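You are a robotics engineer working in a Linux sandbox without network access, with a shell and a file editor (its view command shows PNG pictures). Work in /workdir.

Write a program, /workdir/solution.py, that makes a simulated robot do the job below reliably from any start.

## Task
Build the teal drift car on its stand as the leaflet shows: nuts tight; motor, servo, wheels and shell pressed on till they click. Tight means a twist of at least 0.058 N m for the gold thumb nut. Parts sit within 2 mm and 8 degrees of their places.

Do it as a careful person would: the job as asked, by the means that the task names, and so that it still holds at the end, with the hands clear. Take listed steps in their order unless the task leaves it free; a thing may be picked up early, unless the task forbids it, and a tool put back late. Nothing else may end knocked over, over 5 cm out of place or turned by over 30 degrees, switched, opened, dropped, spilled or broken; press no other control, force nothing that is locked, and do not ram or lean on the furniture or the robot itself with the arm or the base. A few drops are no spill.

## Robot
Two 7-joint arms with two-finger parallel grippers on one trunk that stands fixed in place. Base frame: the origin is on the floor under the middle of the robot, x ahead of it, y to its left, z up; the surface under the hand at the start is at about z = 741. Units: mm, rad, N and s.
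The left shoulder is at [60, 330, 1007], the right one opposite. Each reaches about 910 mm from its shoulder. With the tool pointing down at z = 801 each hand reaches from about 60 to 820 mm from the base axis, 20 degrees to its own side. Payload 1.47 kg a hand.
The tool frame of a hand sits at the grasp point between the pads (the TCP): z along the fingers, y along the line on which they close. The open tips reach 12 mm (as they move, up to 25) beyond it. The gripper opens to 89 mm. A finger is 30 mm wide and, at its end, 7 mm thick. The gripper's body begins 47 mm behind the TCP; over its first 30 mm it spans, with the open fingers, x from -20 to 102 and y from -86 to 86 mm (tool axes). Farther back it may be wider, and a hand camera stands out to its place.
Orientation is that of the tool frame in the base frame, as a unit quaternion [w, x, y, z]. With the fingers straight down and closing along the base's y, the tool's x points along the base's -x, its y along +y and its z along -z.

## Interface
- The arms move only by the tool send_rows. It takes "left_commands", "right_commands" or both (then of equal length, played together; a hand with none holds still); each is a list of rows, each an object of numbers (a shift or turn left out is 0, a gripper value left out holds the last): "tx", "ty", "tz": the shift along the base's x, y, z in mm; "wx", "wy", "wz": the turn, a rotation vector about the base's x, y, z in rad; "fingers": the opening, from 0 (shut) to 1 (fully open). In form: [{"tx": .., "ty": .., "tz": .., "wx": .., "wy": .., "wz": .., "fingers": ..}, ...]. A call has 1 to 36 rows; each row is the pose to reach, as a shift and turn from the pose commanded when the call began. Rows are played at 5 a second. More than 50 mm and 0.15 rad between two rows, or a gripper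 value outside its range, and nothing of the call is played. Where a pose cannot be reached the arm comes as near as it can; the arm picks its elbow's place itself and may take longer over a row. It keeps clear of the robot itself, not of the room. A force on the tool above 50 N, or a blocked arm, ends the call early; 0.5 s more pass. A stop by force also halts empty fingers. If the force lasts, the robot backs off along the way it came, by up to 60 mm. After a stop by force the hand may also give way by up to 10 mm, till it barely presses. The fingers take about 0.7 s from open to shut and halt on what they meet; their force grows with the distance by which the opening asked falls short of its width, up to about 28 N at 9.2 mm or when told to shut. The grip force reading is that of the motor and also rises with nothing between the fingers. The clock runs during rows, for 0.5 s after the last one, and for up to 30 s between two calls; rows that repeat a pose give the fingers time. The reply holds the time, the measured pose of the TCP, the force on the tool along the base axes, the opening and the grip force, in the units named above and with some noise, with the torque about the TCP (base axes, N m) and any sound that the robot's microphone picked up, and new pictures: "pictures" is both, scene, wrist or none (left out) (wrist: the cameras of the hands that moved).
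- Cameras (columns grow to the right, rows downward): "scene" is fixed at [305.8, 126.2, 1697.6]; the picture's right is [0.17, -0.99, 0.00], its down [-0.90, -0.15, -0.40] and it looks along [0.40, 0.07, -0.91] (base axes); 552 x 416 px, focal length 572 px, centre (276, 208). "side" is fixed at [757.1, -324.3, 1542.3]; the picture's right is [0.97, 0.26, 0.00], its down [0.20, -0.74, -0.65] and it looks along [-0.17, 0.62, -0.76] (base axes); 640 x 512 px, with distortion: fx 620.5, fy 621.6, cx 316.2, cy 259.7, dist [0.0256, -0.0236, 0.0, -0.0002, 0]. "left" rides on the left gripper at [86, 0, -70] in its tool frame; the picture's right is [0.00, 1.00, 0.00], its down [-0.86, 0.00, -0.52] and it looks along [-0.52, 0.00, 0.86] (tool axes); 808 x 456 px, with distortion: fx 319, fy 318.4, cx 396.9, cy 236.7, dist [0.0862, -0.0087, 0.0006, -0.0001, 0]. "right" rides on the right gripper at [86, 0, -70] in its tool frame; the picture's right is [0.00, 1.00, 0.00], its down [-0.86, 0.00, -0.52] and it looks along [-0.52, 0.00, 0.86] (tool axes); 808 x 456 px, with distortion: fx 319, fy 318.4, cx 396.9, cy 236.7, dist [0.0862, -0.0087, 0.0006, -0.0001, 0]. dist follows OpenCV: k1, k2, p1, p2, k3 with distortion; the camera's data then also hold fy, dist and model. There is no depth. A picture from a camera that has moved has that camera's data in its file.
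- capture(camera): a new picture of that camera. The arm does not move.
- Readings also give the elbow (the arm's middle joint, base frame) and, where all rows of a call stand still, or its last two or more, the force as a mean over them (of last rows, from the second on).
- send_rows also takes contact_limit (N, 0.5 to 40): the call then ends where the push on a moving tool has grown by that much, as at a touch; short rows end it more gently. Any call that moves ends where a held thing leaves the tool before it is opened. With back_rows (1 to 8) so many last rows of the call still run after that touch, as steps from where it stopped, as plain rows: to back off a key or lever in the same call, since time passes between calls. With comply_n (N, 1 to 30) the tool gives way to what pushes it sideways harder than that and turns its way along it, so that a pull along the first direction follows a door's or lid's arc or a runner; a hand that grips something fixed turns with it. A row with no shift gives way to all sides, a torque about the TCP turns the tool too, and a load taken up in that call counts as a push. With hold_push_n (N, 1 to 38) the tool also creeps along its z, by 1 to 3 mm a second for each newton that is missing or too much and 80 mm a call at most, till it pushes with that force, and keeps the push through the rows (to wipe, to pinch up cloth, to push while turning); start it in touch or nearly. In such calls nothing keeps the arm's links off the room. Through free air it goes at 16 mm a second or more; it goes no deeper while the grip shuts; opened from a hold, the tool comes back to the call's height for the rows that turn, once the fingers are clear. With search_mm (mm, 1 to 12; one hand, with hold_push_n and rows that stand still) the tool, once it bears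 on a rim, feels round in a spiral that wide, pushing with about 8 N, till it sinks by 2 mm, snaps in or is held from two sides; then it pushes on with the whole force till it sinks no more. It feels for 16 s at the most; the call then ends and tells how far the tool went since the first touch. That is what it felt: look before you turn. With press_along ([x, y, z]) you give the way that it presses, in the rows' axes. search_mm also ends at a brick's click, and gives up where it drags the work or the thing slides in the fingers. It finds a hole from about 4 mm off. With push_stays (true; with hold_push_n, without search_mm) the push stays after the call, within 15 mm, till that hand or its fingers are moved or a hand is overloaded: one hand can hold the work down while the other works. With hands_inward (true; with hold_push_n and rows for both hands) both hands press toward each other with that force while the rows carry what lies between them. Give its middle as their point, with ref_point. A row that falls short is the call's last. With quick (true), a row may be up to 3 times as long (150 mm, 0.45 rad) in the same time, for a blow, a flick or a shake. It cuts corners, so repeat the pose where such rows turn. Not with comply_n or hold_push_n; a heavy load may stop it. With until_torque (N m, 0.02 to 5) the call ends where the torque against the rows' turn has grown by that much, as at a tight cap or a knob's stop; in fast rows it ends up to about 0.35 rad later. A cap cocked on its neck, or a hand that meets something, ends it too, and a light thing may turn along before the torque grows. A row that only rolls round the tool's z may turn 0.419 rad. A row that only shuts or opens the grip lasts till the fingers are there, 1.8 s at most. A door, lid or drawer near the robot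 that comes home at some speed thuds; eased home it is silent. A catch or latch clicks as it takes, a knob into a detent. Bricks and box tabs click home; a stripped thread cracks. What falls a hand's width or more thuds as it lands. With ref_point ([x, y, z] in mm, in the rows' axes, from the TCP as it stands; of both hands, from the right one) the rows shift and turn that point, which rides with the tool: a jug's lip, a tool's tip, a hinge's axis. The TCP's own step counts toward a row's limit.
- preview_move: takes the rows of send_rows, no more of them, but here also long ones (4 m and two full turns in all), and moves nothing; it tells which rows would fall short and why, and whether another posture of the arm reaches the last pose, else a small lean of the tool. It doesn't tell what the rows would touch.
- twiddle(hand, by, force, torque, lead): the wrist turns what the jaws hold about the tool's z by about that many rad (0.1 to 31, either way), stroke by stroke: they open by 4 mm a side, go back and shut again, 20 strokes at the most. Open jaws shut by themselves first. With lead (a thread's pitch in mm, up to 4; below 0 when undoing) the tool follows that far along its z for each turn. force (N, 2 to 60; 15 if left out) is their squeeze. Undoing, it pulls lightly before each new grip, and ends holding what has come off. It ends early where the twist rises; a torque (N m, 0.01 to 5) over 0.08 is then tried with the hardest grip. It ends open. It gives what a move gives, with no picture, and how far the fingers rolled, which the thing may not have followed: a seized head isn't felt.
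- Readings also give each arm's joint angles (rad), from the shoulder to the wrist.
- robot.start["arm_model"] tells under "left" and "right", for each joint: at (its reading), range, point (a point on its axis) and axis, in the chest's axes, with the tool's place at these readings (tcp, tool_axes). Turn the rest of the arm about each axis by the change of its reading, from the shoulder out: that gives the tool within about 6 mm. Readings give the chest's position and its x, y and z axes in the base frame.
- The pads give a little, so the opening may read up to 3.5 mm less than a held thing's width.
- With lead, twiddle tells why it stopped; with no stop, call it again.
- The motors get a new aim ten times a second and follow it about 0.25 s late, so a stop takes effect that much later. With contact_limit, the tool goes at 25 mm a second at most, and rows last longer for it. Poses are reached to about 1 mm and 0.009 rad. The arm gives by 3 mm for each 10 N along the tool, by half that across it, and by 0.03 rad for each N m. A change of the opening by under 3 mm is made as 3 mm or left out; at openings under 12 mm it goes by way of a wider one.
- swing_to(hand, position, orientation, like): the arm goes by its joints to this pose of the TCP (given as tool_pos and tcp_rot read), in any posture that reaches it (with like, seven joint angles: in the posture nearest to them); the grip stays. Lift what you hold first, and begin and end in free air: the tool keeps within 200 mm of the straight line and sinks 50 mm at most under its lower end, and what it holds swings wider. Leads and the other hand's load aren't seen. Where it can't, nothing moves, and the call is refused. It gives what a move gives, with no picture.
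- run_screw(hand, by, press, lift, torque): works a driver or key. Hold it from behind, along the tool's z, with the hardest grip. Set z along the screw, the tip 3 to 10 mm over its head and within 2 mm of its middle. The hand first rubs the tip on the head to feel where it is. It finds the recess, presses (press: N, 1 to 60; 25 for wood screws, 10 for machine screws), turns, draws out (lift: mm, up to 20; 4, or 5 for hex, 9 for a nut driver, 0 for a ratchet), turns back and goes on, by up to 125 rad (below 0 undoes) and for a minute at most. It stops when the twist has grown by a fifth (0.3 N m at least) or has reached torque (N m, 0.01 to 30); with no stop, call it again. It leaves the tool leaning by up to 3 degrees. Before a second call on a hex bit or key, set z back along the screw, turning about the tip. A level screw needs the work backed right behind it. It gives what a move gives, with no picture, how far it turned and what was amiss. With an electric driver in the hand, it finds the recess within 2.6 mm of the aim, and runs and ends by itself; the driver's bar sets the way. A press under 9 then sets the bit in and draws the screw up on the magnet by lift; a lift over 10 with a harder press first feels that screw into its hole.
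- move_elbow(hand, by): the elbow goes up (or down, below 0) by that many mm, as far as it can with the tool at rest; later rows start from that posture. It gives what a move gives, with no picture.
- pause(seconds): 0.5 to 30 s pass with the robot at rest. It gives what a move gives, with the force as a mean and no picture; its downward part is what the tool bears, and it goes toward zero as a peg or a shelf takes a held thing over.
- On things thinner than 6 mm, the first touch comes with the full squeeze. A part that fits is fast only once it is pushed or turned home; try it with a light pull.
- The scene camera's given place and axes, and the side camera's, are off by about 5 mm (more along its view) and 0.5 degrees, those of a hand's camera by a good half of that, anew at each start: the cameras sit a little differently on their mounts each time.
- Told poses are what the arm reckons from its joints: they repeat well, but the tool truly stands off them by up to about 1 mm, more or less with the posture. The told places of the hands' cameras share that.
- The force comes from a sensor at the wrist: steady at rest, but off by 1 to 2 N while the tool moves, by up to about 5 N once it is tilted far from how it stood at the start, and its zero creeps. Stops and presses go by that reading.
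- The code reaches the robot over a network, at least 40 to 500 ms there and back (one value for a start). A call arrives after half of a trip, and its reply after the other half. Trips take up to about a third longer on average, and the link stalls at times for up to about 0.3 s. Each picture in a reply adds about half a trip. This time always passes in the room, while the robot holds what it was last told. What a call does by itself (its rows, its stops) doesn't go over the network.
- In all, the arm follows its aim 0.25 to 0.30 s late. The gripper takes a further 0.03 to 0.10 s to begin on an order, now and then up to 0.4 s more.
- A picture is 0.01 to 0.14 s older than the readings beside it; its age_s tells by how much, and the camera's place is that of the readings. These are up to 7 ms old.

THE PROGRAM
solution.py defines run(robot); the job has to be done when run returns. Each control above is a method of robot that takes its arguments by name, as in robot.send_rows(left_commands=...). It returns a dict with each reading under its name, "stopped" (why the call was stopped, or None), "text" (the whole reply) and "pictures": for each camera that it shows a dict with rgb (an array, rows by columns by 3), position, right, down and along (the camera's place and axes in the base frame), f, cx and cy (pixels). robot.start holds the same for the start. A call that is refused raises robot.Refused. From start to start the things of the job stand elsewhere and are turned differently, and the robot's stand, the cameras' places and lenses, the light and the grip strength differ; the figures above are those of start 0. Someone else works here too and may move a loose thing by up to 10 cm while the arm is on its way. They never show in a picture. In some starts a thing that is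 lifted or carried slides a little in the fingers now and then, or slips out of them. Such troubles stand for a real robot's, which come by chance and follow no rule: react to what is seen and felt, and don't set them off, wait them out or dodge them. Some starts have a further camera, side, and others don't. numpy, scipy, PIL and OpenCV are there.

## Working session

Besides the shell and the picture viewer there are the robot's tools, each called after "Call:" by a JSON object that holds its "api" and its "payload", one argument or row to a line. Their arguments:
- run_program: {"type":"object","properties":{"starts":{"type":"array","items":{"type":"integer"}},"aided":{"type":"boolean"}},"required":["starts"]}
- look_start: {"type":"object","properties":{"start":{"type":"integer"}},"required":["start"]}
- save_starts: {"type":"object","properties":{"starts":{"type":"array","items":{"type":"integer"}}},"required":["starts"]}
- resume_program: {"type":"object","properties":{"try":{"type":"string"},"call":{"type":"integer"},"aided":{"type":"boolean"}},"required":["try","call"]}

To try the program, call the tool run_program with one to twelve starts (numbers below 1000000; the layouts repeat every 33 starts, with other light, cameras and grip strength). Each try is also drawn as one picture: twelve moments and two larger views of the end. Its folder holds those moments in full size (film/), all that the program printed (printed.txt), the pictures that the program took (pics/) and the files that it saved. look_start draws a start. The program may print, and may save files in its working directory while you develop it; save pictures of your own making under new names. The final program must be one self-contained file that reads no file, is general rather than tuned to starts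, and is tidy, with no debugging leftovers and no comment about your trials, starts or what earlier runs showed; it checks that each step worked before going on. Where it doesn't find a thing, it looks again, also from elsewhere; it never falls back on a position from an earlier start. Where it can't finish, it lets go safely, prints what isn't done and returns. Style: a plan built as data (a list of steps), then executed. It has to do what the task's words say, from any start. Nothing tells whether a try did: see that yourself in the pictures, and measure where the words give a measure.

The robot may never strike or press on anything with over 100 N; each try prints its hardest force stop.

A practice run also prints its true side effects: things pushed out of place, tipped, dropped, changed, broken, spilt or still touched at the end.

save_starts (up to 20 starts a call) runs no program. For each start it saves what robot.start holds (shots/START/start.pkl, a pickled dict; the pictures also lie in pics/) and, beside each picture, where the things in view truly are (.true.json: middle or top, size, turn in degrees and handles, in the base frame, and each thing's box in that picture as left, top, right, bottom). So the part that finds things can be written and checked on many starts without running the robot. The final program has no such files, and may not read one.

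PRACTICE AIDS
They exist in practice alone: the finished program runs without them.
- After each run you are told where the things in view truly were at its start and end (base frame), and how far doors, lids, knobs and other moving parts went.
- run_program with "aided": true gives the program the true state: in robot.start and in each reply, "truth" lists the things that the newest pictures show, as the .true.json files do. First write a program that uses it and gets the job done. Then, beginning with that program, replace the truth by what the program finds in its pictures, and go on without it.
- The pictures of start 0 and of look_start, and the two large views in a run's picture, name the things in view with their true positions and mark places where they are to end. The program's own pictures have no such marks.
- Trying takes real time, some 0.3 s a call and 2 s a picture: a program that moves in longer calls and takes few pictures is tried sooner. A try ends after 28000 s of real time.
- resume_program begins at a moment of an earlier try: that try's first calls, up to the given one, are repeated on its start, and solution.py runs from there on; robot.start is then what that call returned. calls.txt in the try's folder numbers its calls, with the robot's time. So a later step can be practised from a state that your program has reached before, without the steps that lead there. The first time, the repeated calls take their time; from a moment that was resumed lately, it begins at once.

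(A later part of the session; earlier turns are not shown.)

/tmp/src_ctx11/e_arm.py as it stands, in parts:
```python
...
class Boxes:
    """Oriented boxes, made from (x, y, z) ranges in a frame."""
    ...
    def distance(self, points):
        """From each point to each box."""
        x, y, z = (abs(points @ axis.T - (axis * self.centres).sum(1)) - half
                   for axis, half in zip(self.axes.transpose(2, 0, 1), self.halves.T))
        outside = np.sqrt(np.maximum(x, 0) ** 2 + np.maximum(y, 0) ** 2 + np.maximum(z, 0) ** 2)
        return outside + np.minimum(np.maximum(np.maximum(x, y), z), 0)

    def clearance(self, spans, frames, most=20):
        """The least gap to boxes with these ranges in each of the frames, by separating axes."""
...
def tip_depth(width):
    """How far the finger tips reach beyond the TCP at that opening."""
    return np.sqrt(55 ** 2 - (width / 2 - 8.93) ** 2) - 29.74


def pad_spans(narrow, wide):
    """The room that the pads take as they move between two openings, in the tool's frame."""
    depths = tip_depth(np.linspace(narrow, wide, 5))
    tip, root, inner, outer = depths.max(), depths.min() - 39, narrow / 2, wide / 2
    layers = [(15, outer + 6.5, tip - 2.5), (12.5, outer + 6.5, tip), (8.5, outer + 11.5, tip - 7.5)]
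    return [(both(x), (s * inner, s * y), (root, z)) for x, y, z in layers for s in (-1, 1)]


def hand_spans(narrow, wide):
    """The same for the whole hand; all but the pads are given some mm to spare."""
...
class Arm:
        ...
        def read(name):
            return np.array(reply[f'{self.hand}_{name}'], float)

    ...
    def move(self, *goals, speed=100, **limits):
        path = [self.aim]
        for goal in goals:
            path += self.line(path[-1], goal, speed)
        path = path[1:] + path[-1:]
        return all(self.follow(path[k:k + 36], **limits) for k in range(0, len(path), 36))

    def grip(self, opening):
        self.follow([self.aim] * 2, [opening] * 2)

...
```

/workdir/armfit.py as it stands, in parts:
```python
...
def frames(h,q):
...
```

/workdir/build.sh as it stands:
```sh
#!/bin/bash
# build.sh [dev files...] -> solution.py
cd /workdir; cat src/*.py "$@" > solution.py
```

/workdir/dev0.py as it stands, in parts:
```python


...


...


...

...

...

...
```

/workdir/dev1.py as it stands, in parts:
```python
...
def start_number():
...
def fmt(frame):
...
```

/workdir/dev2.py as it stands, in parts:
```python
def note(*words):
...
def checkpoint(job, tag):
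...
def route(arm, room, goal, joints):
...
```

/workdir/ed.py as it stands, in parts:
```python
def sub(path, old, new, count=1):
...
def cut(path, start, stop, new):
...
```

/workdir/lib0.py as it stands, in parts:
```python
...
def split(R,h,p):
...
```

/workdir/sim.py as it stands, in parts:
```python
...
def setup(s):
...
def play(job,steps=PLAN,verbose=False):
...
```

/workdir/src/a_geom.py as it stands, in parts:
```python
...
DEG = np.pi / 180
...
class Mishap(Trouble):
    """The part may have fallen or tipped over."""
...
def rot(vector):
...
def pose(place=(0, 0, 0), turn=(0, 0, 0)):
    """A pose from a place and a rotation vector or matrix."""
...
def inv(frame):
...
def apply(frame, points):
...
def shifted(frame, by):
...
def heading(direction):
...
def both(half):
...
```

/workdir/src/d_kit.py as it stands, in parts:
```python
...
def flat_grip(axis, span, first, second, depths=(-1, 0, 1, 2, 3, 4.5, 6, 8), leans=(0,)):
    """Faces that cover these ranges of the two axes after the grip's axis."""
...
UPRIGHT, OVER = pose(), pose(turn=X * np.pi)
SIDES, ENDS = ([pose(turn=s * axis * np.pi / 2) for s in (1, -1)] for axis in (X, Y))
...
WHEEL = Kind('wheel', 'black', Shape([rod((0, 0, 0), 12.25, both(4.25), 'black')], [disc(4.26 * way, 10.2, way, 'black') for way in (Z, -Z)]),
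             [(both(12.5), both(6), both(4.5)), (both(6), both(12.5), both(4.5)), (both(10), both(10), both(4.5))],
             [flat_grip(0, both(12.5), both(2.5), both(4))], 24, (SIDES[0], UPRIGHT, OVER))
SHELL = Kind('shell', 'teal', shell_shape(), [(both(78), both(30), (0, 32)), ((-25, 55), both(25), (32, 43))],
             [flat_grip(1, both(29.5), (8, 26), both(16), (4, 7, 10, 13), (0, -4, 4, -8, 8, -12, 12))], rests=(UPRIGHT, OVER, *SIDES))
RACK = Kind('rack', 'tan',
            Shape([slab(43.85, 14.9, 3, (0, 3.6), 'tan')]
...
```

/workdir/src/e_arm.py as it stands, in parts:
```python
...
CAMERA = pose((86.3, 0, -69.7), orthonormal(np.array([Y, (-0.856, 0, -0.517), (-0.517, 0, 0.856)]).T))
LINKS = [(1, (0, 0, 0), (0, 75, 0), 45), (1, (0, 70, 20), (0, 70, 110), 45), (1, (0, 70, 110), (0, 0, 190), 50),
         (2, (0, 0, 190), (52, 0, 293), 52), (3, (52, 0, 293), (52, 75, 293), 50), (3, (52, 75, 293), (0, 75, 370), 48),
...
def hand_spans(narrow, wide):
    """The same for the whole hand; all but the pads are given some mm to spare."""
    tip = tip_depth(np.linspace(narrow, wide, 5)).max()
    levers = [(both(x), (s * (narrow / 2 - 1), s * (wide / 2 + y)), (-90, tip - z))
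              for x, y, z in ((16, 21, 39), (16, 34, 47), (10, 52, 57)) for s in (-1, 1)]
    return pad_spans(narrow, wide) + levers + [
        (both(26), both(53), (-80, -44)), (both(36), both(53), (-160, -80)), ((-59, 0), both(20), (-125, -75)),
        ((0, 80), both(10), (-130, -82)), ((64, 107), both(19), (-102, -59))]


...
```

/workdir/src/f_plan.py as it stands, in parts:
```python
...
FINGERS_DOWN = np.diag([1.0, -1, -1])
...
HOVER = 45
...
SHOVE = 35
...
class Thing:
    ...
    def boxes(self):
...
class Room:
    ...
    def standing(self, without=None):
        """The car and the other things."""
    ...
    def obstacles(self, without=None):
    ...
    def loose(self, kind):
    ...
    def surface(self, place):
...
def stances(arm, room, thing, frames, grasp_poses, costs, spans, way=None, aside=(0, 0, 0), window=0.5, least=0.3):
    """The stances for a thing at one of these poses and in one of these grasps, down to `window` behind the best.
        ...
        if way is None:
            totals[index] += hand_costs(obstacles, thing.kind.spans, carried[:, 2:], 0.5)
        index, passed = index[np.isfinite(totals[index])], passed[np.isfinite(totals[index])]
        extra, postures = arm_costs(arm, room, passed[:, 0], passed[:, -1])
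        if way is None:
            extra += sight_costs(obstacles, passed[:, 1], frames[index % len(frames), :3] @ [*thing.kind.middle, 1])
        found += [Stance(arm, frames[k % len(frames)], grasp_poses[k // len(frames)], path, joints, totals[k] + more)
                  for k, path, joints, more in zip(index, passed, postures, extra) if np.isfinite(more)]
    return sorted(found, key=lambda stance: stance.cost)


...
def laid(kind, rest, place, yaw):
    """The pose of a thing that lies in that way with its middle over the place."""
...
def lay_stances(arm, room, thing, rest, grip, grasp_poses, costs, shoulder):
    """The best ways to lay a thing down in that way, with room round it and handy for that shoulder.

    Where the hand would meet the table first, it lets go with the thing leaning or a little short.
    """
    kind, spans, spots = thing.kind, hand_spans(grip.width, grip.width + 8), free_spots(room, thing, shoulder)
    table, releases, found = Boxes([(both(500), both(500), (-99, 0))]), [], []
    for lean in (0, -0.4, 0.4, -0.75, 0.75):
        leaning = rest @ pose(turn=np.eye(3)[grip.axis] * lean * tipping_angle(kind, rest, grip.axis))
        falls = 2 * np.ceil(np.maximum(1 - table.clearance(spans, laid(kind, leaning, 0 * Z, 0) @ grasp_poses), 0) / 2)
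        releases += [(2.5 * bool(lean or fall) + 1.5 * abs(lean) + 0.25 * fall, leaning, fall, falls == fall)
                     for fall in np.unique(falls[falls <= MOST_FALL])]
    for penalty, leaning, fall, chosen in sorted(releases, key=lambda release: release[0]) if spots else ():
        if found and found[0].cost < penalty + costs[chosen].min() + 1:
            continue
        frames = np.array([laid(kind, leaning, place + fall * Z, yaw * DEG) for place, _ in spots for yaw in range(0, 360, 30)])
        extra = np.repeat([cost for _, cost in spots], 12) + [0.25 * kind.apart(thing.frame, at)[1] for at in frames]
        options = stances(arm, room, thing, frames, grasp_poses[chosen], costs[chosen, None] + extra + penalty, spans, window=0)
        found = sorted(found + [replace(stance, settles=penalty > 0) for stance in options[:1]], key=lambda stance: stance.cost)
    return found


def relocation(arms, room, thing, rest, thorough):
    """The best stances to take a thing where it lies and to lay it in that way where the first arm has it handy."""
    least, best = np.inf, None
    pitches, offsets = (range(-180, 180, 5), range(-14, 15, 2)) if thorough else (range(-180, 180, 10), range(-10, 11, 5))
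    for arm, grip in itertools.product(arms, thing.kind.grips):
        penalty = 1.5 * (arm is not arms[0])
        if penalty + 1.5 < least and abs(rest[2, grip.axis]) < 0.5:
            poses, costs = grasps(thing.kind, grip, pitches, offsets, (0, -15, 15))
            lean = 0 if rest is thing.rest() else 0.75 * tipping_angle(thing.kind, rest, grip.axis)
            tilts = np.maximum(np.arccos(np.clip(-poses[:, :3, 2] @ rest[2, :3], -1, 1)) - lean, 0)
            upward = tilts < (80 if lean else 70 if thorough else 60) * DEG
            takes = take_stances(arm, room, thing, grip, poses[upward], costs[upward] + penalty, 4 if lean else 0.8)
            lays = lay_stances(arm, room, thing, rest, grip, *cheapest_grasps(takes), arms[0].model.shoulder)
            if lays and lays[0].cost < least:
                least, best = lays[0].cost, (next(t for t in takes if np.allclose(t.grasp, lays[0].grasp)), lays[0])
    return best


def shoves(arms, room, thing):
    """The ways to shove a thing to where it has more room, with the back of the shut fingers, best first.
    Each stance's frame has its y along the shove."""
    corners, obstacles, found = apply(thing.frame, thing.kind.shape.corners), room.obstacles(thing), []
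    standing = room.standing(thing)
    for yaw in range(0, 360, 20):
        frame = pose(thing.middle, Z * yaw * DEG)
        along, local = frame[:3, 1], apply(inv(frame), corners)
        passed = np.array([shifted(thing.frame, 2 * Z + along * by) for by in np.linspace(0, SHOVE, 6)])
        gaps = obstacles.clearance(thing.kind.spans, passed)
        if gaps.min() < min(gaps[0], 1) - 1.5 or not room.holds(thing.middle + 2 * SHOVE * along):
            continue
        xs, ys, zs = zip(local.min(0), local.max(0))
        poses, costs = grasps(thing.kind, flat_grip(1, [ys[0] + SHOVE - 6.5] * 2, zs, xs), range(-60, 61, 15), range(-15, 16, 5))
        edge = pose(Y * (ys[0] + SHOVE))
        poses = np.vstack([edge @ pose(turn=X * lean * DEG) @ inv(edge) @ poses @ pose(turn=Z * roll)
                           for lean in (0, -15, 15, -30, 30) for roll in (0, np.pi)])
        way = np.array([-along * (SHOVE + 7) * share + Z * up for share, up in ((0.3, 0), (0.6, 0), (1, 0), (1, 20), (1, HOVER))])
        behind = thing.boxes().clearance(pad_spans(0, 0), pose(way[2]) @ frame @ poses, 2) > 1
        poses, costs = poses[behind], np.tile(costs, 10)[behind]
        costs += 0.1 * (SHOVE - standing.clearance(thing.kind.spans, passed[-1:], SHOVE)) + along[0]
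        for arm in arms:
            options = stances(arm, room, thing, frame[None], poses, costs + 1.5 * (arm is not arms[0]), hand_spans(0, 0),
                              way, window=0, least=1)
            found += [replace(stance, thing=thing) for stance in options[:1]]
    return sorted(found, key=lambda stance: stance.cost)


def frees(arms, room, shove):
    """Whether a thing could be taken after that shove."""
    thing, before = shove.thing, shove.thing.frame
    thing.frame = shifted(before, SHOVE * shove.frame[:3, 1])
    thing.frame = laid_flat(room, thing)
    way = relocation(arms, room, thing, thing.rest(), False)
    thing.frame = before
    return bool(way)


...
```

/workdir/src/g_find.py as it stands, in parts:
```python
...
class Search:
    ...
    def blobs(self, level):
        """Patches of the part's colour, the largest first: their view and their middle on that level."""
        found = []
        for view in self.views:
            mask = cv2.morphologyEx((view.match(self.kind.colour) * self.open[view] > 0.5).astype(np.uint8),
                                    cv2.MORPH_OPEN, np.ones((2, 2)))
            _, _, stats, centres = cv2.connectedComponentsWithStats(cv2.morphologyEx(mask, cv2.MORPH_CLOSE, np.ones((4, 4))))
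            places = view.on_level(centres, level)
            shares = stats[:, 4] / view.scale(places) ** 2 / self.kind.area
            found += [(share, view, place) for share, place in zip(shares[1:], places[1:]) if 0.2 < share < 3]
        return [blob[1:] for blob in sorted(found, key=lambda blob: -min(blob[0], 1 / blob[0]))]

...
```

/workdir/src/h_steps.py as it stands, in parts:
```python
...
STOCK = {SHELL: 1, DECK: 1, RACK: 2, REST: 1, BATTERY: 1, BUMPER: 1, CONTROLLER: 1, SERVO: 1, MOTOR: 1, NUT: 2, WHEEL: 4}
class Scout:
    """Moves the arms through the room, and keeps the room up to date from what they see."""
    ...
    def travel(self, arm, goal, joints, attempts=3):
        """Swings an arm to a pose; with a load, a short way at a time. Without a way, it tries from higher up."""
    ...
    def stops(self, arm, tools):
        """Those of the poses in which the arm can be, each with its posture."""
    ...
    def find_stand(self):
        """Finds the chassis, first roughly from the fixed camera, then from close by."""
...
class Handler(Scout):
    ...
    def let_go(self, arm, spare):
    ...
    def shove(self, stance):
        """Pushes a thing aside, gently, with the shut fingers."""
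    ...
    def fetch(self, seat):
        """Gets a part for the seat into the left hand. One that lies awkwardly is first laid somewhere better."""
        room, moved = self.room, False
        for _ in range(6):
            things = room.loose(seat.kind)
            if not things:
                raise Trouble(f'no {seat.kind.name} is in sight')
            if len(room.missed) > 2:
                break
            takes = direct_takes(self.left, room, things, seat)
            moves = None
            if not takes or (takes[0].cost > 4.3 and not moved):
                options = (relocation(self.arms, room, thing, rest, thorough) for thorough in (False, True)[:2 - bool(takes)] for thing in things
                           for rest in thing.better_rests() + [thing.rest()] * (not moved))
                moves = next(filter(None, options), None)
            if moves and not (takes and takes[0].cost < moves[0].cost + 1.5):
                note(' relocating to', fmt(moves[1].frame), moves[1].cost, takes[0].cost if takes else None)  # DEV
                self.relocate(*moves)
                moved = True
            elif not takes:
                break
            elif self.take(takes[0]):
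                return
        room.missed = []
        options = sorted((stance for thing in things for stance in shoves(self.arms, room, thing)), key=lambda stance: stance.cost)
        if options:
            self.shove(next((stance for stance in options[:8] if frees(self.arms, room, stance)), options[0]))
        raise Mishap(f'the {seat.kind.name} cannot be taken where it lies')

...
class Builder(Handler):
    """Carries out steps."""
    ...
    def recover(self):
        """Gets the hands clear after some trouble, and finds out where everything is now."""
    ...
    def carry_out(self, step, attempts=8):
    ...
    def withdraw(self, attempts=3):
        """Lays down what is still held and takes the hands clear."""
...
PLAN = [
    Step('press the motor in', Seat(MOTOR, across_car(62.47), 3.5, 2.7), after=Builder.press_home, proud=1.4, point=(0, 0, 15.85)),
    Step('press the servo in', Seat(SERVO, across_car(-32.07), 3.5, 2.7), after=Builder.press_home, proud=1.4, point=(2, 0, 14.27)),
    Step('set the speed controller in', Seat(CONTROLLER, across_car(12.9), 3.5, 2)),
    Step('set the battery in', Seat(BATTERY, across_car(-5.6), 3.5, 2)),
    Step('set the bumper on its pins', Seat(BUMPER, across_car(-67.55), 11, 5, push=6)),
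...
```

View /workdir/v/m.png

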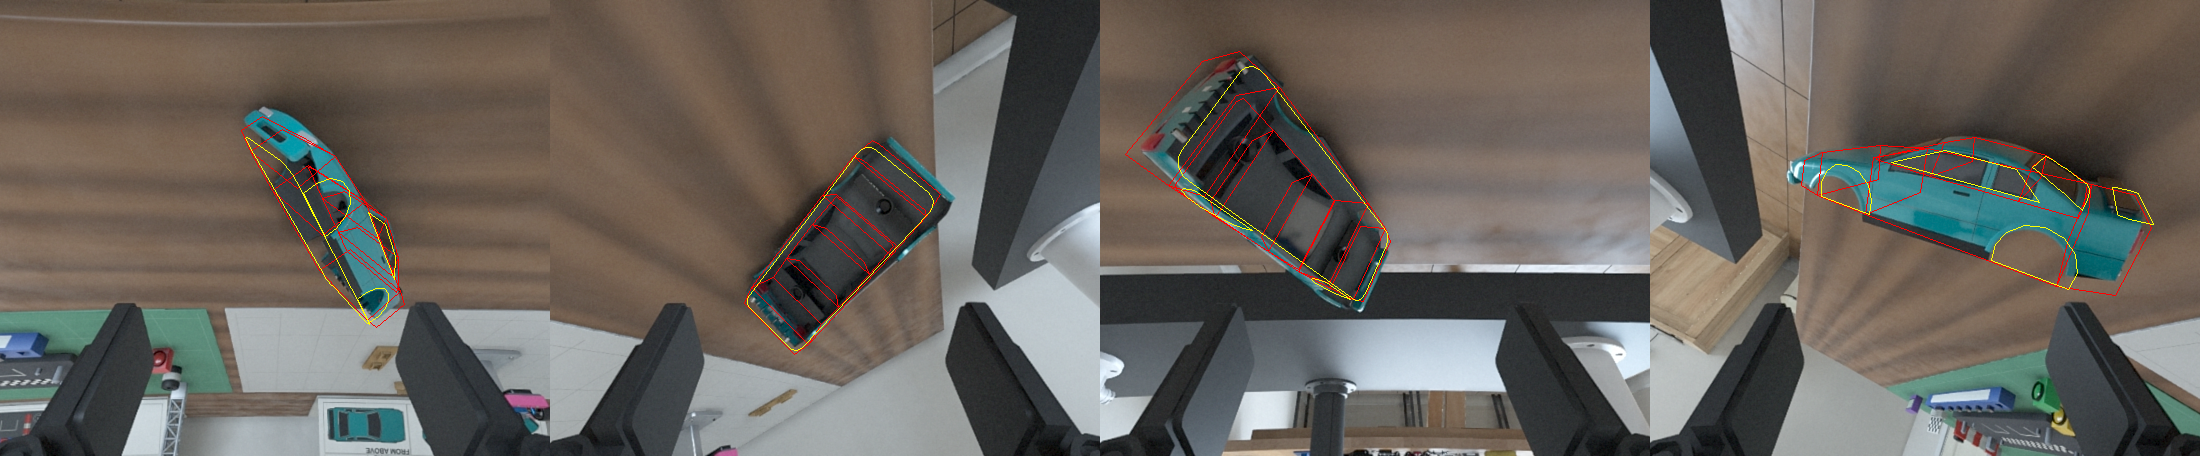

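```bash
cd /workdir && cat > p4.py <<'EOF'
from ed import *
sub('d', """             [flat_grip(1, both(29.5), (8, 26), both(16), (4, 7, 10, 13), (0, -4, 4, -8, 8, -12, 12))], rests=(UPRIGHT, OVER, *SIDES))
""", """             [flat_grip(1, both(29.5), (8, 26), both(16), (4, 7, 10, 13), (0, -4, 4, -8, 8, -12, 12)),
              flat_grip(1, both(29), (12, 28), (48, 72), (10, 14), (0, -6, 6))], rests=(UPRIGHT, OVER, *SIDES))
""")
sub('f', """    for arm, grip in itertools.product(arms, thing.kind.grips):
        penalty = 1.5 * (arm is not arms[0])
""", """    for arm, grip in itertools.product(arms, thing.kind.grips):
        penalty = 1.5 * (arm is not arms[0]) + 0.1 * abs(grip.face[:, 0].mean())
""")
sub('f', """            upward = tilts < (80 if lean else 70 if thorough else 60) * DEG
""", """            upward = ((tilts < (80 if lean else 70 if thorough else 60) * DEG)
                      & (Boxes(thing.kind.spans).clearance(GRIPPER_BODY, poses) > 0))
""")
sub('d', """    return pad_spans(narrow, wide) + levers + [
        (both(26), both(53), (-80, -44)), (both(36), both(53), (-160, -80)), ((-59, 0), both(20), (-125, -75)),
        ((0, 80), both(10), (-130, -82)), ((64, 107), both(19), (-102, -59))]
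""", """    return pad_spans(narrow, wide) + levers + GRIPPER_BODY
""")
sub('d', """LINKS = [""", """GRIPPER_BODY = [(both(26), both(53), (-80, -44)), (both(36), both(53), (-160, -80)), ((-59, 0), both(20), (-125, -75)),
                ((0, 80), both(10), (-130, -82)), ((64, 107), both(19), (-102, -59))]
LINKS = [""")
sub('f', '''def frees(arms, room, shove):''', '''def topples(arms, room, thing):
    """The ways to tip a tall thing from its side over on to its top, by a shove at its upper edge, best first."""
    edge = apply(thing.frame, Y * np.sign(thing.frame[2, 1]) * thing.kind.grips[0].span[1])
    frame = pose(edge, Z * (heading(thing.frame[:3, 2]) - np.pi / 2))
    poses = np.array([pose((0, SHOVE, -13), rot(Y * pitch * DEG) @ rot(X * lean * DEG) @ rot(Z * roll) @ FINGERS_DOWN)
                      @ pose(-Z * tip_depth(0)) for pitch in (0, -20, 20) for lean in (0, -20, 20) for roll in (0, np.pi)])
    found = [stance for arm in arms for stance in shove_stances(arm, room, thing, frame, poses, np.zeros(len(poses)), SHOVE + 25)]
    return sorted(found, key=lambda stance: stance.cost)


def frees(arms, room, shove):''')
cut('f', "def shoves(arms", "    corners, obstacles", '''def shove_stances(arm, room, thing, frame, poses, costs, travel):
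    """The best stance in which a shove ends that went that far along the frame's y, if there is one."""
    way = np.array([up * Z - share * travel * frame[:3, 1] for share, up in ((0.3, 0), (0.6, 0), (1, 0), (1, 20), (1, HOVER))])
    options = stances(arm, room, thing, frame[None], poses, costs + 1.5 * (arm.hand == 'right'), hand_spans(0, 0), way,
                      window=0, least=1)
    return [replace(stance, thing=thing) for stance in options[:1]]


def shoves(arms, room, thing):
    """The ways to shove a thing to where it has more room, with the back of the shut fingers, best first."""
''')
cut('f', "        way = np.array([-along * (SHOVE + 7)", "    return sorted(found", '''        behind = thing.boxes().clearance(pad_spans(0, 0), pose(-along * (SHOVE + 7)) @ frame @ poses, 2) > 1
        poses, costs = poses[behind], np.tile(costs, 10)[behind]
        costs += 0.1 * (SHOVE - standing.clearance(thing.kind.spans, passed[-1:], SHOVE)) + along[0]
        found += [stance for arm in arms for stance in shove_stances(arm, room, thing, frame, poses, costs, SHOVE + 7)]
''')
sub('h', """            if len(room.missed) > 2:
                break
""", """            if seat.kind is SHELL and abs(things[0].frame[2, 1]) > 0.6:
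                for stance in topples(self.arms, room, things[0])[:1]:
                    self.shove(stance)
                    raise Mishap('the shell lay on its side')
            if len(room.missed) > 2:
                break
""")
sub('g', "if 0.2 < share < 3]", "if min(0.2, 300 / self.kind.area) < share < 3]")
EOF
python p4.py; cat > t_flip.py <<'EOF'
exec(open('sim.py').read().split("if __name__")[0])
for s in map(int,sys.argv[1:]):
    rng=np.random.default_rng(s); job=setup(s); room=job.room
    for step in PLAN[:-1]:
        th=room.loose(step.seat.kind)[0]; th.frame=room.car@step.seat.frame; th.seat=step.seat
    th=room.loose(SHELL)[0]
    while True:
        p=np.r_[rng.uniform(400,780),rng.uniform(-200,300),0]; p[2]=room.surface(p); yaw=rng.uniform(0,360)
        th.frame=laid(SHELL,OVER,p,yaw*DEG)
        if room.standing(th).clearance(SHELL.spans,th.frame[None])[0]>5: break
    roof=th.frame; th.frame=laid(SHELL,pose(turn=X*120*DEG),p,yaw*DEG); o=topples(job.arms,room,th); th.frame=roof
    t0=time.time(); print(s,p.round(),round(yaw),'topple',o and (o[0].arm.hand,round(o[0].cost,1)),play(job,PLAN[-1:]),flush=True)
EOF
(timeout 550 python t_flip.py 0 1 2 3 4 > /tmp/s1.txt 2>&1 &) ; timeout 550 python t_flip.py 6 7 8 9 10 > /tmp/s2.txt 2>&1; sleep 10; cat /tmp/s1.txt /tmp/s2.txt | cut -c1-500
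```

```text
Traceback (most recent call last):
  File "/workdir/t_flip.py", line 11, in <module>
    roof=th.frame; th.frame=laid(SHELL,pose(turn=X*120*DEG),p,yaw*DEG); o=topples(job.arms,room,th); th.frame=roof
                                                                          ^^^^^^^
NameError: name 'topples' is not defined
Traceback (most recent call last):
  File "/workdir/t_flip.py", line 11, in <module>
    roof=th.frame; th.frame=laid(SHELL,pose(turn=X*120*DEG),p,yaw*DEG); o=topples(job.arms,room,th); th.frame=roof
                                                                          ^^^^^^^
NameError: name 'topples' is not definedTraceback (most recent call last):
  File "/workdir/p4.py", line 15, in <module>
    sub('d', """    return pad_spans(narrow, wide) + levers + [
    ~~~^^^^^^^^^^^^^^^^^^^^^^^^^^^^^^^^^^^^^^^^^^^^^^^^^^^^^^^^
            (both(26), both(53), (-80, -44)), (both(36), both(53), (-160, -80)), ((-59, 0), both(20), (-125, -75)),
            ^^^^^^^^^^^^^^^^^^^^^^^^^^^^^^^^^^^^^^^^^^^^^^^^^^^^^^^^^^^^^^^^^^^^^^^^^^^^^^^^^^^^^^^^^^^^^^^^^^^^^^^
            ((0, 80), both(10), (-130, -82)), ((64, 107), both(19), (-102, -59))]
            ^^^^^^^^^^^^^^^^^^^^^^^^^^^^^^^^^^^^^^^^^^^^^^^^^^^^^^^^^^^^^^^^^^^^^
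    """, """    return pad_spans(narrow, wide) + levers + GRIPPER_BODY
    ^^^^^^^^^^^^^^^^^^^^^^^^^^^^^^^^^^^^^^^^^^^^^^^^^^^^^^^^^^^^^^^^^^
    """)
    ^^^^
  File "/workdir/ed.py", line 4, in sub
    assert s.count(old)>=1, (path, old)
           ^^^^^^^^^^^^^^^
AssertionError: ('/workdir/src/d_kit.py', '    return pad_spans(narrow, wide) + levers + [\n        (both(26), both(53), (-80, -44)), (both(36), both(53), (-160, -80)), ((-59, 0), both(20), (-125, -75)),\n        ((0, 80), both(10), (-130, -82)), ((64, 107), both(19), (-102, -59))]\n')
```

```bash
cd /workdir && python - <<'EOF'
s=open('p4.py').read()
a=s.index("sub('d', \"\"\"    return pad_spans")
s="from ed import *\n"+s[a:].replace("sub('d',","sub('e',")
open('p4.py','w').write(s)
EOF
python p4.py && { (timeout 550 python t_flip.py 0 1 2 3 4 > /tmp/s1.txt 2>&1 &) ; timeout 550 python t_flip.py 6 7 8 9 10 > /tmp/s2.txt 2>&1; sleep 10; cat /tmp/s1.txt /tmp/s2.txt | cut -c1-500; }
```

```text
0 [406. 207. 740.] 329 topple ('left', np.float64(0.0)) | shell [406. 207.] reloc l9.4(ax1 o5 d14.0 t50) -> [422. 139.] 18.7 up[0. 0. 1.] lean 54 fall 0 t76 2s
1 [594. 275. 742.] 52 topple ('left', np.float64(0.0)) | shell [594. 275.] reloc l0.0(ax1 o0 d13.0 t0) -> [430. 270.] 1.1 SHOVE **FAIL the shell cannot be taken where it lies [430. 270. 760.] 17s
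2 [499. -51. 742.] 293 topple ('left', np.float64(0.0)) | shell [499. -51.] reloc r9.9(ax1 o-0 d10.0 t50) -> [422. -56.] 19.2 up[0. 0. 1.] lean 54 fall 0 t76 1s
3 [433. -82. 740.] 288 topple ('left', np.float64(0.0)) | shell [433. -82.] reloc r10.1(ax1 o5 d14.0 t50) -> [542. -91.] 18.8 up[0. 0. 1.] lean 54 fall 0 t76 2s
4 [431. 104. 740.] 136 topple ('left', np.float64(0.0)) | shell [431. 104.] reloc l9.2(ax1 o5 d14.0 t60) -> [430.  89.] 17.6 up[0. 0. 1.] lean 54 fall 0 t66 2s
6 [542. 294. 742.] 228 topple ('left', np.float64(0.0)) | shell [542. 294.] reloc l8.4(ax1 o-0 d10.0 t50) -> [438. 286.] 17.9 up[0. 0. 1.] lean 54 fall 0 t76 2s
7 [486. -50. 740.] 314 topple ('left', np.float64(0.0)) | shell [486. -50.] reloc r10.1(ax1 o5 d14.0 t50) -> [422. -31.] 19.4 up[0. 0. 1.] lean 54 fall 0 t76 1s
8 [524. 294. 742.] 115 topple ('left', np.float64(0.0)) | shell [524. 294.] reloc l0.0(ax1 o-0 d13.0 t0) -> [430. 300.] 1.0 SHOVE **FAIL the shell cannot be taken where it lies [430. 300. 760.] 15s
9 [727. 259. 742.] 10 topple ('left', np.float64(0.0)) | shell [727. 259.] reloc l0.0(ax1 o-0 d13.0 t0) -> [430. 255.] 1.5 [430. 255.] reloc l9.8(ax1 o5 d14.0 t50) -> [416. 247.] 18.9 up[0. 0. 1.] lean 54 fall 0 t76 2s
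10 [457.  56. 740.] 49 topple ('left', np.float64(0.0)) | shell [457.  56.] reloc l0.0(ax1 o-0 d13.0 t0) -> [430.  60.] 0.8 [430.  60.] reloc l9.2(ax1 o5 d14.0 t60) -> [422.  46.] 17.5 up[0. 0. 1.] lean 54 fall 0 t66 2s
```

```bash
cd /workdir && cat > p5.py <<'EOF'
from ed import *
sub('f', """        options = stances(arm, room, thing, frames, grasp_poses[chosen]""", """        extra += 1.5 * (1 + frames[:, 1, 0]) * (kind is SHELL and rest is OVER)
        options = stances(arm, room, thing, frames, grasp_poses[chosen]""")
sub('f', """    Where the hand would meet the table first, it lets go with the thing leaning or a little short.
""", """    Where the hand would meet the table first, it lets go with the thing leaning or a little short. A shell on its
    roof is laid with its tail away from the wall, to be taken by that.
""")
EOF
python p5.py; python t_flip.py 1 8 | cut -c1-300
cat > exp.py <<'EOF'


real_stock = Scout.take_stock


def kept_stock(self, views=None):
    real_stock(self, views); route.job = self
    checkpoint(self, f'stock{getattr(keep, "n", 0)}')
    for t in self.room.loose(SHELL): note('  shell', fmt(t.frame), t.middle, t.frame[2, :3])
    note('  TRUE', [d for d in (self.robot.truth or []) if 'shell' in str(d.get('name'))])


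def experiment(robot):
    Scout.take_stock = kept_stock
    job = Builder(robot); job.find_stand(); room, arm = job.room, job.left
    job.fetch(PLAN[-1].seat); thing = arm.load
    rng = np.random.default_rng(start_number())
    for _ in range(3000):
        p = np.r_[rng.uniform(420, 560), rng.uniform(-150, 330), room.level + rng.uniform(30, 70)]
        frame = laid(SHELL, pose(turn=X * rng.choice((-1, 1)) * 80 * DEG), p, rng.uniform(0, 7))
        tool = frame @ inv(thing.held)
        if room.standing(thing).distance(np.r_[p[:2], 750][None]).min() > 100 and room.obstacles().clearance(hand_spans(55, 88), tool[None])[0] > 8 and job.stops(arm, [tool]):
            try:
                job.travel(arm, *job.stops(arm, [tool])[0]); break
            except NoWay: pass
    note('RELEASE', fmt(frame))
    job.let_go(arm, 28)
    arm.move(arm.aim @ pose(-60 * Z))
    job.fallen.add(SHELL); job.recover()
    print('done' if job.carry_out(PLAN[-1], 7) else 'FAILED')
    job.withdraw()
EOF
./build.sh dev0.py dev1.py dev2.py exp.py && python -c "import solution"; cat dev1.py | head -40
```

```text
1 [594. 275. 742.] 52 topple ('left', np.float64(0.0)) | shell [594. 275.] reloc l0.0(ax1 o0 d13.0 t0) -> [430. 270.] 1.7 [430. 270.] reloc l9.4(ax1 o5 d14.0 t60) -> [444. 262.] 17.8 up[0. 0. 1.] lean 54 fall 0 t66 4s
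8 [524. 294. 742.] 115 topple ('left', np.float64(0.0)) | shell [524. 294.] reloc l0.0(ax1 o0 d13.0 t0) -> [430. 300.] 1.6 [430. 300.] reloc l9.5(ax1 o5 d14.0 t60) -> [444. 292.] 17.8 up[0. 0. 1.] lean 54 fall 0 t66 3s


def truth_things(T):
    K={'controller':CONTROLLER,'battery':BATTERY,'bumper':BUMPER,'deck':DECK,'motor':MOTOR,'servo':SERVO,'nut':NUT,'rack':RACK,'kit wheel':WHEEL,'shell':SHELL}
    out=[];car=None
    for t in T:
        c=np.array(t['centre'],float); yaw=t['yaw']*DEG; z=t['foot_top_z'][0]
        if 'chassis' in t['name']: car=pose((c[0],c[1],z)); continue
        k=next((v for n,v in K.items() if n in t['name']),None)
        if k is None or k is RACK or 'start' in t['name'] or 'rest' in t['name']: continue
        if k in (DECK,SHELL,RACK): yaw+=np.pi/2
        f=pose((c[0],c[1],z),Z*yaw)
        if k is MOTOR: f=f@pose((-2.2,0,0))
        if k is WHEEL: f=pose(c,rot(Z*yaw)@rot(-X*np.pi/2))
        out.append(Thing(k,f))
        if k is DECK: out.append(Thing(REST,shifted(f,-11.05*Z)))
    for sg in (1,-1):
        w=[t for t in out if t.kind is WHEEL and t.frame[1,2]*sg>0]
        if len(w)==2: out.append(Thing(RACK,pose((w[0].frame[:3,3]+w[1].frame[:3,3])/2-16*Z,Z*heading(w[0].frame[:3,0]))))
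    return car,out


def true_room(s):
    import glob, json
    T=[]
    for f in glob.glob(f'/workdir/shots/{s%33}/pics/*.true.json'):
        for t in json.load(open(f))['things']:
            if not any(u['centre']==t['centre'] for u in T): T.append(t)
    CARS={9:(655,125),17:(655,125),18:(655,175),21:(655,125),22:(655,125),24:(655,125),27:(655,125),31:(655,175)}
    car,th=truth_things(T)
    if car is None: car=pose((*CARS[s%33],797))
    room=Room(car); room.things=th
    return room


def start_number():
    return int(os.getcwd().split('start')[-1].split('_')[0])


def fmt(frame):
```

Call:
{"api": "run_program", "payload": {
  "starts": [36,40,42,49],
  "aided": true
}}

```text
start 36: the program ran to its end; ended at 190 s after 81 calls; force stops 0; side effects: none; picture: runs/036_start36/film.png
truly, at the start (base frame, mm): green speed controller middle [790.0, 350.0, 747.0], turned 44.0 degrees; yellow battery middle [731.0, 230.0, 747.0], turned 30.0 degrees; pink foam bumper middle [684.0, 363.0, 747.0], turned 2.0 degrees; red top deck middle [763.0, 13.0, 754.0], turned -80.0 degrees; orange kit motor middle [777.0, 306.0, 750.0], turned 10.0 degrees; blue steering servo middle [709.0, 298.0, 749.0], turned -173.0 degrees; gold thumb nut middle [761.0, 158.0, 748.0], turned 22.0 degrees; gold thumb nut middle [794.0, 112.0, 748.0], turned -16.0 degrees; white-spoked kit wheel middle [536.0, 274.0, 758.0], turned 14.0 degrees; white-spoked kit wheel middle [579.0, 285.0, 758.0], turned 14.0 degrees; white-spoked kit wheel middle [587.0, 73.0, 758.0], turned 147.0 degrees; white-spoked kit wheel middle [623.0, 48.0, 758.0], turned 147.0 degrees; teal body shell middle [601.0, -61.0, 764.0], turned 70.0 degrees; wheel rack middle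 [605.0, 61.0, 746.0], turned -123.0 degrees; green start lamp middle [540.0, -340.0, 755.0], turned -81.0 degrees; red start lamp middle [608.0, -310.0, 755.0], turned -84.0 degrees
truly, at the end (base frame, mm): green speed controller middle [790.0, 350.0, 747.0], turned 44.0 degrees; yellow battery middle [731.0, 230.0, 747.0], turned 30.0 degrees; pink foam bumper middle [684.0, 363.0, 747.0], turned 2.0 degrees; red top deck middle [763.0, 13.0, 754.0], turned -80.0 degrees; orange kit motor middle [777.0, 306.0, 750.0], turned 10.0 degrees; blue steering servo middle [709.0, 298.0, 749.0], turned -173.0 degrees; gold thumb nut middle [761.0, 158.0, 748.0], turned 22.0 degrees; gold thumb nut middle [794.0, 112.0, 748.0], turned -16.0 degrees; white-spoked kit wheel middle [536.0, 274.0, 758.0], turned 14.0 degrees; white-spoked kit wheel middle [579.0, 285.0, 758.0], turned 14.0 degrees; white-spoked kit wheel middle [587.0, 73.0, 758.0], turned 147.0 degrees; white-spoked kit wheel middle [623.0, 48.0, 758.0], turned 147.0 degrees; teal body shell middle [654.0, 125.0, 823.0], turned -90.0 degrees; wheel rack middle [557.0, 279.0, 746.0], turned -76.0 degrees; blue gantry beam middle [552.0, -575.0, 755.0], turned -90.0 degrees; kit chassis middle [656.0, 125.0, 810.0], turned -90.0 degrees
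done

start 40: the program ran to its end; ended at 170 s after 86 calls; force stops 0; side effects: none; picture: runs/036_start40/film.png
truly, at the start (base frame, mm): green speed controller middle [707.0, 221.0, 747.0], turned 103.0 degrees; yellow battery middle [545.0, 136.0, 747.0], turned 45.0 degrees; pink foam bumper middle [570.0, 402.0, 747.0], turned 81.0 degrees; red top deck middle [744.0, 43.0, 754.0], turned -111.0 degrees; orange kit motor middle [634.0, 239.0, 750.0], turned -113.0 degrees; blue steering servo middle [669.0, 372.0, 749.0], turned 93.0 degrees; gold thumb nut middle [711.0, 365.0, 748.0], turned -169.0 degrees; gold thumb nut middle [461.0, 45.0, 746.0], turned 47.0 degrees; white-spoked kit wheel middle [627.0, 317.0, 758.0], turned -23.0 degrees; white-spoked kit wheel middle [668.0, 300.0, 758.0], turned -23.0 degrees; white-spoked kit wheel middle [624.0, 20.0, 758.0], turned -171.0 degrees; white-spoked kit wheel middle [667.0, 28.0, 758.0], turned -171.0 degrees; teal body shell middle [544.0, -121.0, 764.0], turned 131.0 degrees; wheel rack middle [647.0, 309.0, 746.0], turned -113.0 degrees; kit chassis middle [656.0, 125.0, 810.0], turned -90.0 degrees
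truly, at the end (base frame, mm): green speed controller middle [707.0, 221.0, 747.0], turned 103.0 degrees; yellow battery middle [545.0, 136.0, 747.0], turned 45.0 degrees; pink foam bumper middle [570.0, 402.0, 747.0], turned 81.0 degrees; red top deck middle [744.0, 43.0, 754.0], turned -111.0 degrees; orange kit motor middle [634.0, 239.0, 750.0], turned -113.0 degrees; blue steering servo middle [669.0, 372.0, 749.0], turned 93.0 degrees; gold thumb nut middle [711.0, 365.0, 748.0], turned -169.0 degrees; gold thumb nut middle [461.0, 45.0, 746.0], turned 47.0 degrees; white-spoked kit wheel middle [627.0, 317.0, 758.0], turned -23.0 degrees; white-spoked kit wheel middle [668.0, 300.0, 758.0], turned -23.0 degrees; white-spoked kit wheel middle [624.0, 20.0, 758.0], turned -171.0 degrees; white-spoked kit wheel middle [667.0, 28.0, 758.0], turned -171.0 degrees; teal body shell middle [654.0, 125.0, 823.0], turned -90.0 degrees; wheel rack middle [647.0, 309.0, 746.0], turned -113.0 degrees; kit chassis middle [655.0, 125.0, 810.0], turned -90.0 degrees; green start lamp middle [540.0, -340.0, 755.0], turned -81.0 degrees
done

start 42: the program ran to its end; ended at 177 s after 87 calls; force stops 0; side effects: none; picture: runs/036_start42/film.png
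truly, at the start (base frame, mm): green speed controller middle [702.0, 272.0, 747.0], turned 139.0 degrees; yellow battery middle [499.0, 122.0, 747.0], turned -172.0 degrees; pink foam bumper middle [637.0, 335.0, 747.0], turned -65.0 degrees; red top deck middle [761.0, -13.0, 754.0], turned -64.0 degrees; orange kit motor middle [627.0, 402.0, 750.0], turned -14.0 degrees; blue steering servo middle [564.0, 247.0, 749.0], turned -1.0 degrees; gold thumb nut middle [465.0, 87.0, 746.0], turned 121.0 degrees; gold thumb nut middle [772.0, 61.0, 748.0], turned 174.0 degrees; white-spoked kit wheel middle [626.0, 184.0, 758.0], turned 4.0 degrees; white-spoked kit wheel middle [670.0, 187.0, 758.0], turned 4.0 degrees; white-spoked kit wheel middle [547.0, 29.0, 758.0], turned -171.0 degrees; white-spoked kit wheel middle [590.0, 36.0, 758.0], turned -171.0 degrees; teal body shell middle [669.0, -159.0, 764.0], turned -155.0 degrees; wheel rack middle [568.0, 32.0, 746.0], turned -81.0 degrees; kit chassis middle [656.0, 125.0, 810.0], turned -90.0 degrees; green start lamp middle [540.0, -340.0, 755.0], turned -81.0 degrees
truly, at the end (base frame, mm): green speed controller middle [702.0, 272.0, 747.0], turned 139.0 degrees; yellow battery middle [499.0, 122.0, 747.0], turned -172.0 degrees; pink foam bumper middle [637.0, 335.0, 747.0], turned -65.0 degrees; red top deck middle [761.0, -13.0, 754.0], turned -64.0 degrees; orange kit motor middle [627.0, 402.0, 750.0], turned -14.0 degrees; blue steering servo middle [564.0, 247.0, 749.0], turned -1.0 degrees; gold thumb nut middle [465.0, 87.0, 746.0], turned 121.0 degrees; gold thumb nut middle [772.0, 61.0, 748.0], turned 174.0 degrees; white-spoked kit wheel middle [626.0, 184.0, 758.0], turned 4.0 degrees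; white-spoked kit wheel middle [670.0, 187.0, 758.0], turned 4.0 degrees; white-spoked kit wheel middle [547.0, 29.0, 758.0], turned -171.0 degrees; white-spoked kit wheel middle [590.0, 36.0, 758.0], turned -171.0 degrees; teal body shell middle [654.0, 125.0, 823.0], turned -90.0 degrees; kit chassis middle [655.0, 125.0, 810.0], turned -90.0 degrees; wheel rack middle [647.0, 186.0, 746.0], turned -86.0 degrees; wheel rack middle [568.0, 32.0, 746.0], turned -81.0 degrees
done

start 49: the program ran to its end; ended at 428 s after 163 calls; force stops 0; side effects: none; picture: runs/036_start49/film.png
truly, at the start (base frame, mm): green speed controller middle [503.0, 344.0, 747.0], turned 69.0 degrees; yellow battery middle [538.0, 89.0, 747.0], turned -142.0 degrees; pink foam bumper middle [739.0, 371.0, 747.0], turned -169.0 degrees; red top deck middle [775.0, 87.0, 754.0], turned -58.0 degrees; orange kit motor middle [718.0, 439.0, 750.0], turned -81.0 degrees; blue steering servo middle [788.0, 276.0, 749.0], turned -112.0 degrees; gold thumb nut middle [710.0, 253.0, 748.0], turned -149.0 degrees; gold thumb nut middle [589.0, 259.0, 748.0], turned -88.0 degrees; white-spoked kit wheel middle [604.0, 322.0, 758.0], turned 11.0 degrees; white-spoked kit wheel middle [647.0, 331.0, 758.0], turned 11.0 degrees; white-spoked kit wheel middle [610.0, 67.0, 758.0], turned 161.0 degrees; white-spoked kit wheel middle [651.0, 53.0, 758.0], turned 161.0 degrees; teal body shell middle [426.0, 119.0, 762.0], turned 17.0 degrees; wheel rack middle [624.0, 326.0, 746.0], turned -79.0 degrees; kit chassis middle [655.0, 175.0, 810.0], turned -90.0 degrees; wheel rack middle [630.0, 60.0, 746.0], turned -109.0 degrees
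truly, at the end (base frame, mm): green speed controller middle [503.0, 344.0, 747.0], turned 69.0 degrees; yellow battery middle [538.0, 89.0, 747.0], turned -142.0 degrees; pink foam bumper middle [739.0, 371.0, 747.0], turned -169.0 degrees; red top deck middle [775.0, 87.0, 754.0], turned -58.0 degrees; orange kit motor middle [718.0, 439.0, 750.0], turned -81.0 degrees; blue steering servo middle [788.0, 276.0, 749.0], turned -112.0 degrees; gold thumb nut middle [710.0, 253.0, 748.0], turned -149.0 degrees; gold thumb nut middle [589.0, 259.0, 748.0], turned -88.0 degrees; white-spoked kit wheel middle [604.0, 322.0, 758.0], turned 11.0 degrees; white-spoked kit wheel middle [647.0, 331.0, 758.0], turned 11.0 degrees; white-spoked kit wheel middle [610.0, 67.0, 758.0], turned 161.0 degrees; white-spoked kit wheel middle [651.0, 53.0, 758.0], turned 161.0 degrees; teal body shell middle [654.0, 175.0, 823.0], turned -90.0 degrees; wheel rack middle [624.0, 326.0, 746.0], turned -79.0 degrees; kit chassis middle [655.0, 175.0, 810.0], turned -91.0 degrees; wheel rack middle [630.0, 60.0, 746.0], turned -109.0 degrees
done
```

```bash
cd /workdir; for s in 36 40 42; do grep -E "RELEASE|  shell \[|examined" runs/036_start$s/notes.txt | cut -c1-170; done; sed -n '/RELEASE/,$p' runs/036_start49/notes.txt | grep -v "stock\|TRUE\|options\|shows" | cut -c1-190
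```

```text
[14 24s]   shell [600.25 -59.97 741.19] [  0.26  -0.11 160.76] [600.31 -60.   761.19] [ 0. -0.  1.]
[29 66s] RELEASE [464.94  42.5  835.62] [ 63.45 -59.24 -70.6 ]
[53 111s]   examined shell [402.7  219.87 759.76] [402.15 219.33 739.55] [ -0.    -0.43 -29.08] 0.74
[53 111s]   shell [402.15 219.33 739.55] [ -0.    -0.43 -29.08] [402.01 219.37 759.55] [0.01 0.   1.  ]
[14 20s]   shell [ 543.97 -121.7   742.3 ] [   0.34    0.21 -138.85] [ 543.9  -121.79  762.3 ] [-0.01 -0.    1.  ]
[33 60s] RELEASE [448.25 259.03 839.54] [ 78.56 -17.93 -21.36]
[57 98s]   examined shell [380.24 220.2  760.9 ] [381.07 220.22 740.68] [  0.02  -0.25 -26.41] 0.76
[57 98s]   shell [381.07 220.22 740.68] [  0.02  -0.25 -26.41] [380.99 220.24 760.68] [0. 0. 1.]
[14 20s]   shell [ 669.68 -159.79  741.32] [  0.14   0.08 -65.02] [ 669.68 -159.84  761.32] [-0.  0.  1.]
[34 66s] RELEASE [406.65 257.56 835.82] [73.04 39.04 46.53]
[59 109s]   examined shell [436.68 276.14 760.2 ] [437.23 276.09 739.38] [  0.92  -0.74 101.97] 0.78
[59 109s]   shell [437.23 276.09 739.38] [  0.92  -0.74 101.97] [437.31 275.74 759.37] [0.02 0.   1.  ]
[29 69s] RELEASE [528.63 -54.39 835.49] [-30.01 -96.97 115.57]
[45 94s]    suspect 0.42 [602.03 122.05 751.58]
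[54 138s]   examined shell [602.03 122.05 751.58] [580.78  95.03 769.58] [  29.07   13.59 -119.07] 0.61
[67 188s]    suspect 0.43 [582.52  70.95 756.58]
[75 234s]   examined shell [582.52  70.95 756.58] [580.92  95.72 769.32] [  28.18   15.14 -118.06] 0.55
[75 234s]    suspect 0.50 [538.29  89.98 747.58]
[85 281s]   examined battery [538.29  89.98 747.58] [539.82  89.18 740.57] [-0.01  0.04 37.41] 0.82
[98 305s]   examined wheel [603.6  323.56 756.87] [603.99 323.46 757.29] [  14.42 -121.31 -124.1 ] 0.59
[107 324s]   examined wheel [647.   331.96 756.9 ] [647.21 331.42 756.72] [  10.77 -124.32 -123.49] 0.62
[107 324s]    suspect 0.50 [610.47  66.64 756.58]
[107 324s]    suspect 0.47 [652.32  54.36 756.58]
[107 324s]    suspect 0.12 [660.8  192.08 756.58]
[121 351s]   examined wheel [610.47  66.64 756.58] [609.67  67.95 757.39] [ 89.49 -15.09 -14.39] 0.65
[134 375s]   examined wheel [652.32  54.36 756.58] [651.46  53.7  756.91] [ -24.38 -116.96  120.87] 0.67
[134 375s]   shell [580.92  95.72 769.32] [  28.18   15.14 -118.06] [576.18  88.16 787.22] [-0.45  0.01  0.9 ]
[134 375s] == press the shell on
[134 375s]  take shell left at [576.18  88.16 787.22] cost 1.1 axis 1 off -0 depth 10.0 tilt 16 open +12
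[139 387s]   afresh 0.64 0.64 0.11 0.00
[139 387s]   hover [ 0.08 -0.62 -0.31  0.31 -0.15 -0.83]
[141 390s]   near [-0.39 -0.59  0.17 -0.05 -0.06  0.14] 0.75
[142 393s]   down [-0.19 -0.    0.06 -0.22 -0.25  0.19] [-0.1  0.   0. ] None
[148 402s]   held [ 0.03 -0.12 -0.46] [-0.19  0.02 -0.18] 0.62 56.80
[148 402s]   car [0. 0. 0. 0. 0. 0.] 0.00
[150 405s]   held [-0.01 -0.12 -1.39] [-0.16 -0.17 -0.14] 0.67 61.60
[150 405s]   car [0. 0. 0. 0. 0. 0.] 0.00
[153 412s]   felt [ 0.21 -0.02  1.76] [-0.4  0.4  4.9] []
[154 413s]   push 8 [ 0.11 -0.02  1.76] [-0.1 -0.2  7. ] [ 0.07 -0.01 -0.03] []
[155 414s]   push 12 [ 0.01 -0.02  1.56] [ 0.4  0.4 11.2] [ 0.04 -0.14 -0.14] []
[156 416s]    HEARD snap
[156 416s]   push 16 [-0.09 -0.22  0.66] [ 0.7 -0.6 14.9] [ 0.11 -0.11 -0.01] ['snap']
[157 418s]   eased [-0.19  0.18  0.86] [-0.2  0.4  2.5] ['snap']
[158 419s]   eased [-0.19  0.18  1.06] [ 0.8 -0.1 -1.1] ['snap']
[161 422s]   car [0. 0. 0. 0. 0. 0.] 0.00
[161 422s]   inspect [-0.2  -0.19  0.07] 0.28 0.30 0.91 0.67
[163 428s] END cpu 396.29 wall 851.67 MB 343
```

```bash
cd /workdir && python - <<'EOF'
from ed import *
sub('exp.py','room.level + rng.uniform(30, 70)','room.level + rng.uniform(6, 16)')
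sub('exp.py','* 80 * DEG','* 54 * DEG')
sub('exp.py','hand_spans(55, 88), tool[None])[0] > 8','hand_spans(55, 68), tool[None])[0] > 2')
sub('exp.py','''                job.travel(arm, *job.stops(arm, [tool])[0]); break
            except NoWay: pass''','''                job.travel(arm, *job.stops(arm, [shifted(tool, 40 * Z)])[0]); arm.move(tool, speed=40); break
            except (NoWay, IndexError): pass''')
sub('exp.py','job.let_go(arm, 28)\n    arm.move(arm.aim @ pose(-60 * Z))','job.let_go(arm, 9)\n    arm.move(arm.aim @ pose(-70 * Z), speed=30)')
sub('exp.py','    job.fallen.add(SHELL)','    room.things = [t for t in room.things if t.kind is not WHEEL]; STOCK[WHEEL] = 0; globals()["find_in_rack"] = lambda *a: []\n    job.fallen.add(SHELL)')
EOF
./build.sh dev0.py dev1.py dev2.py exp.py && python -c "import solution"
```

```text
(no output)
```

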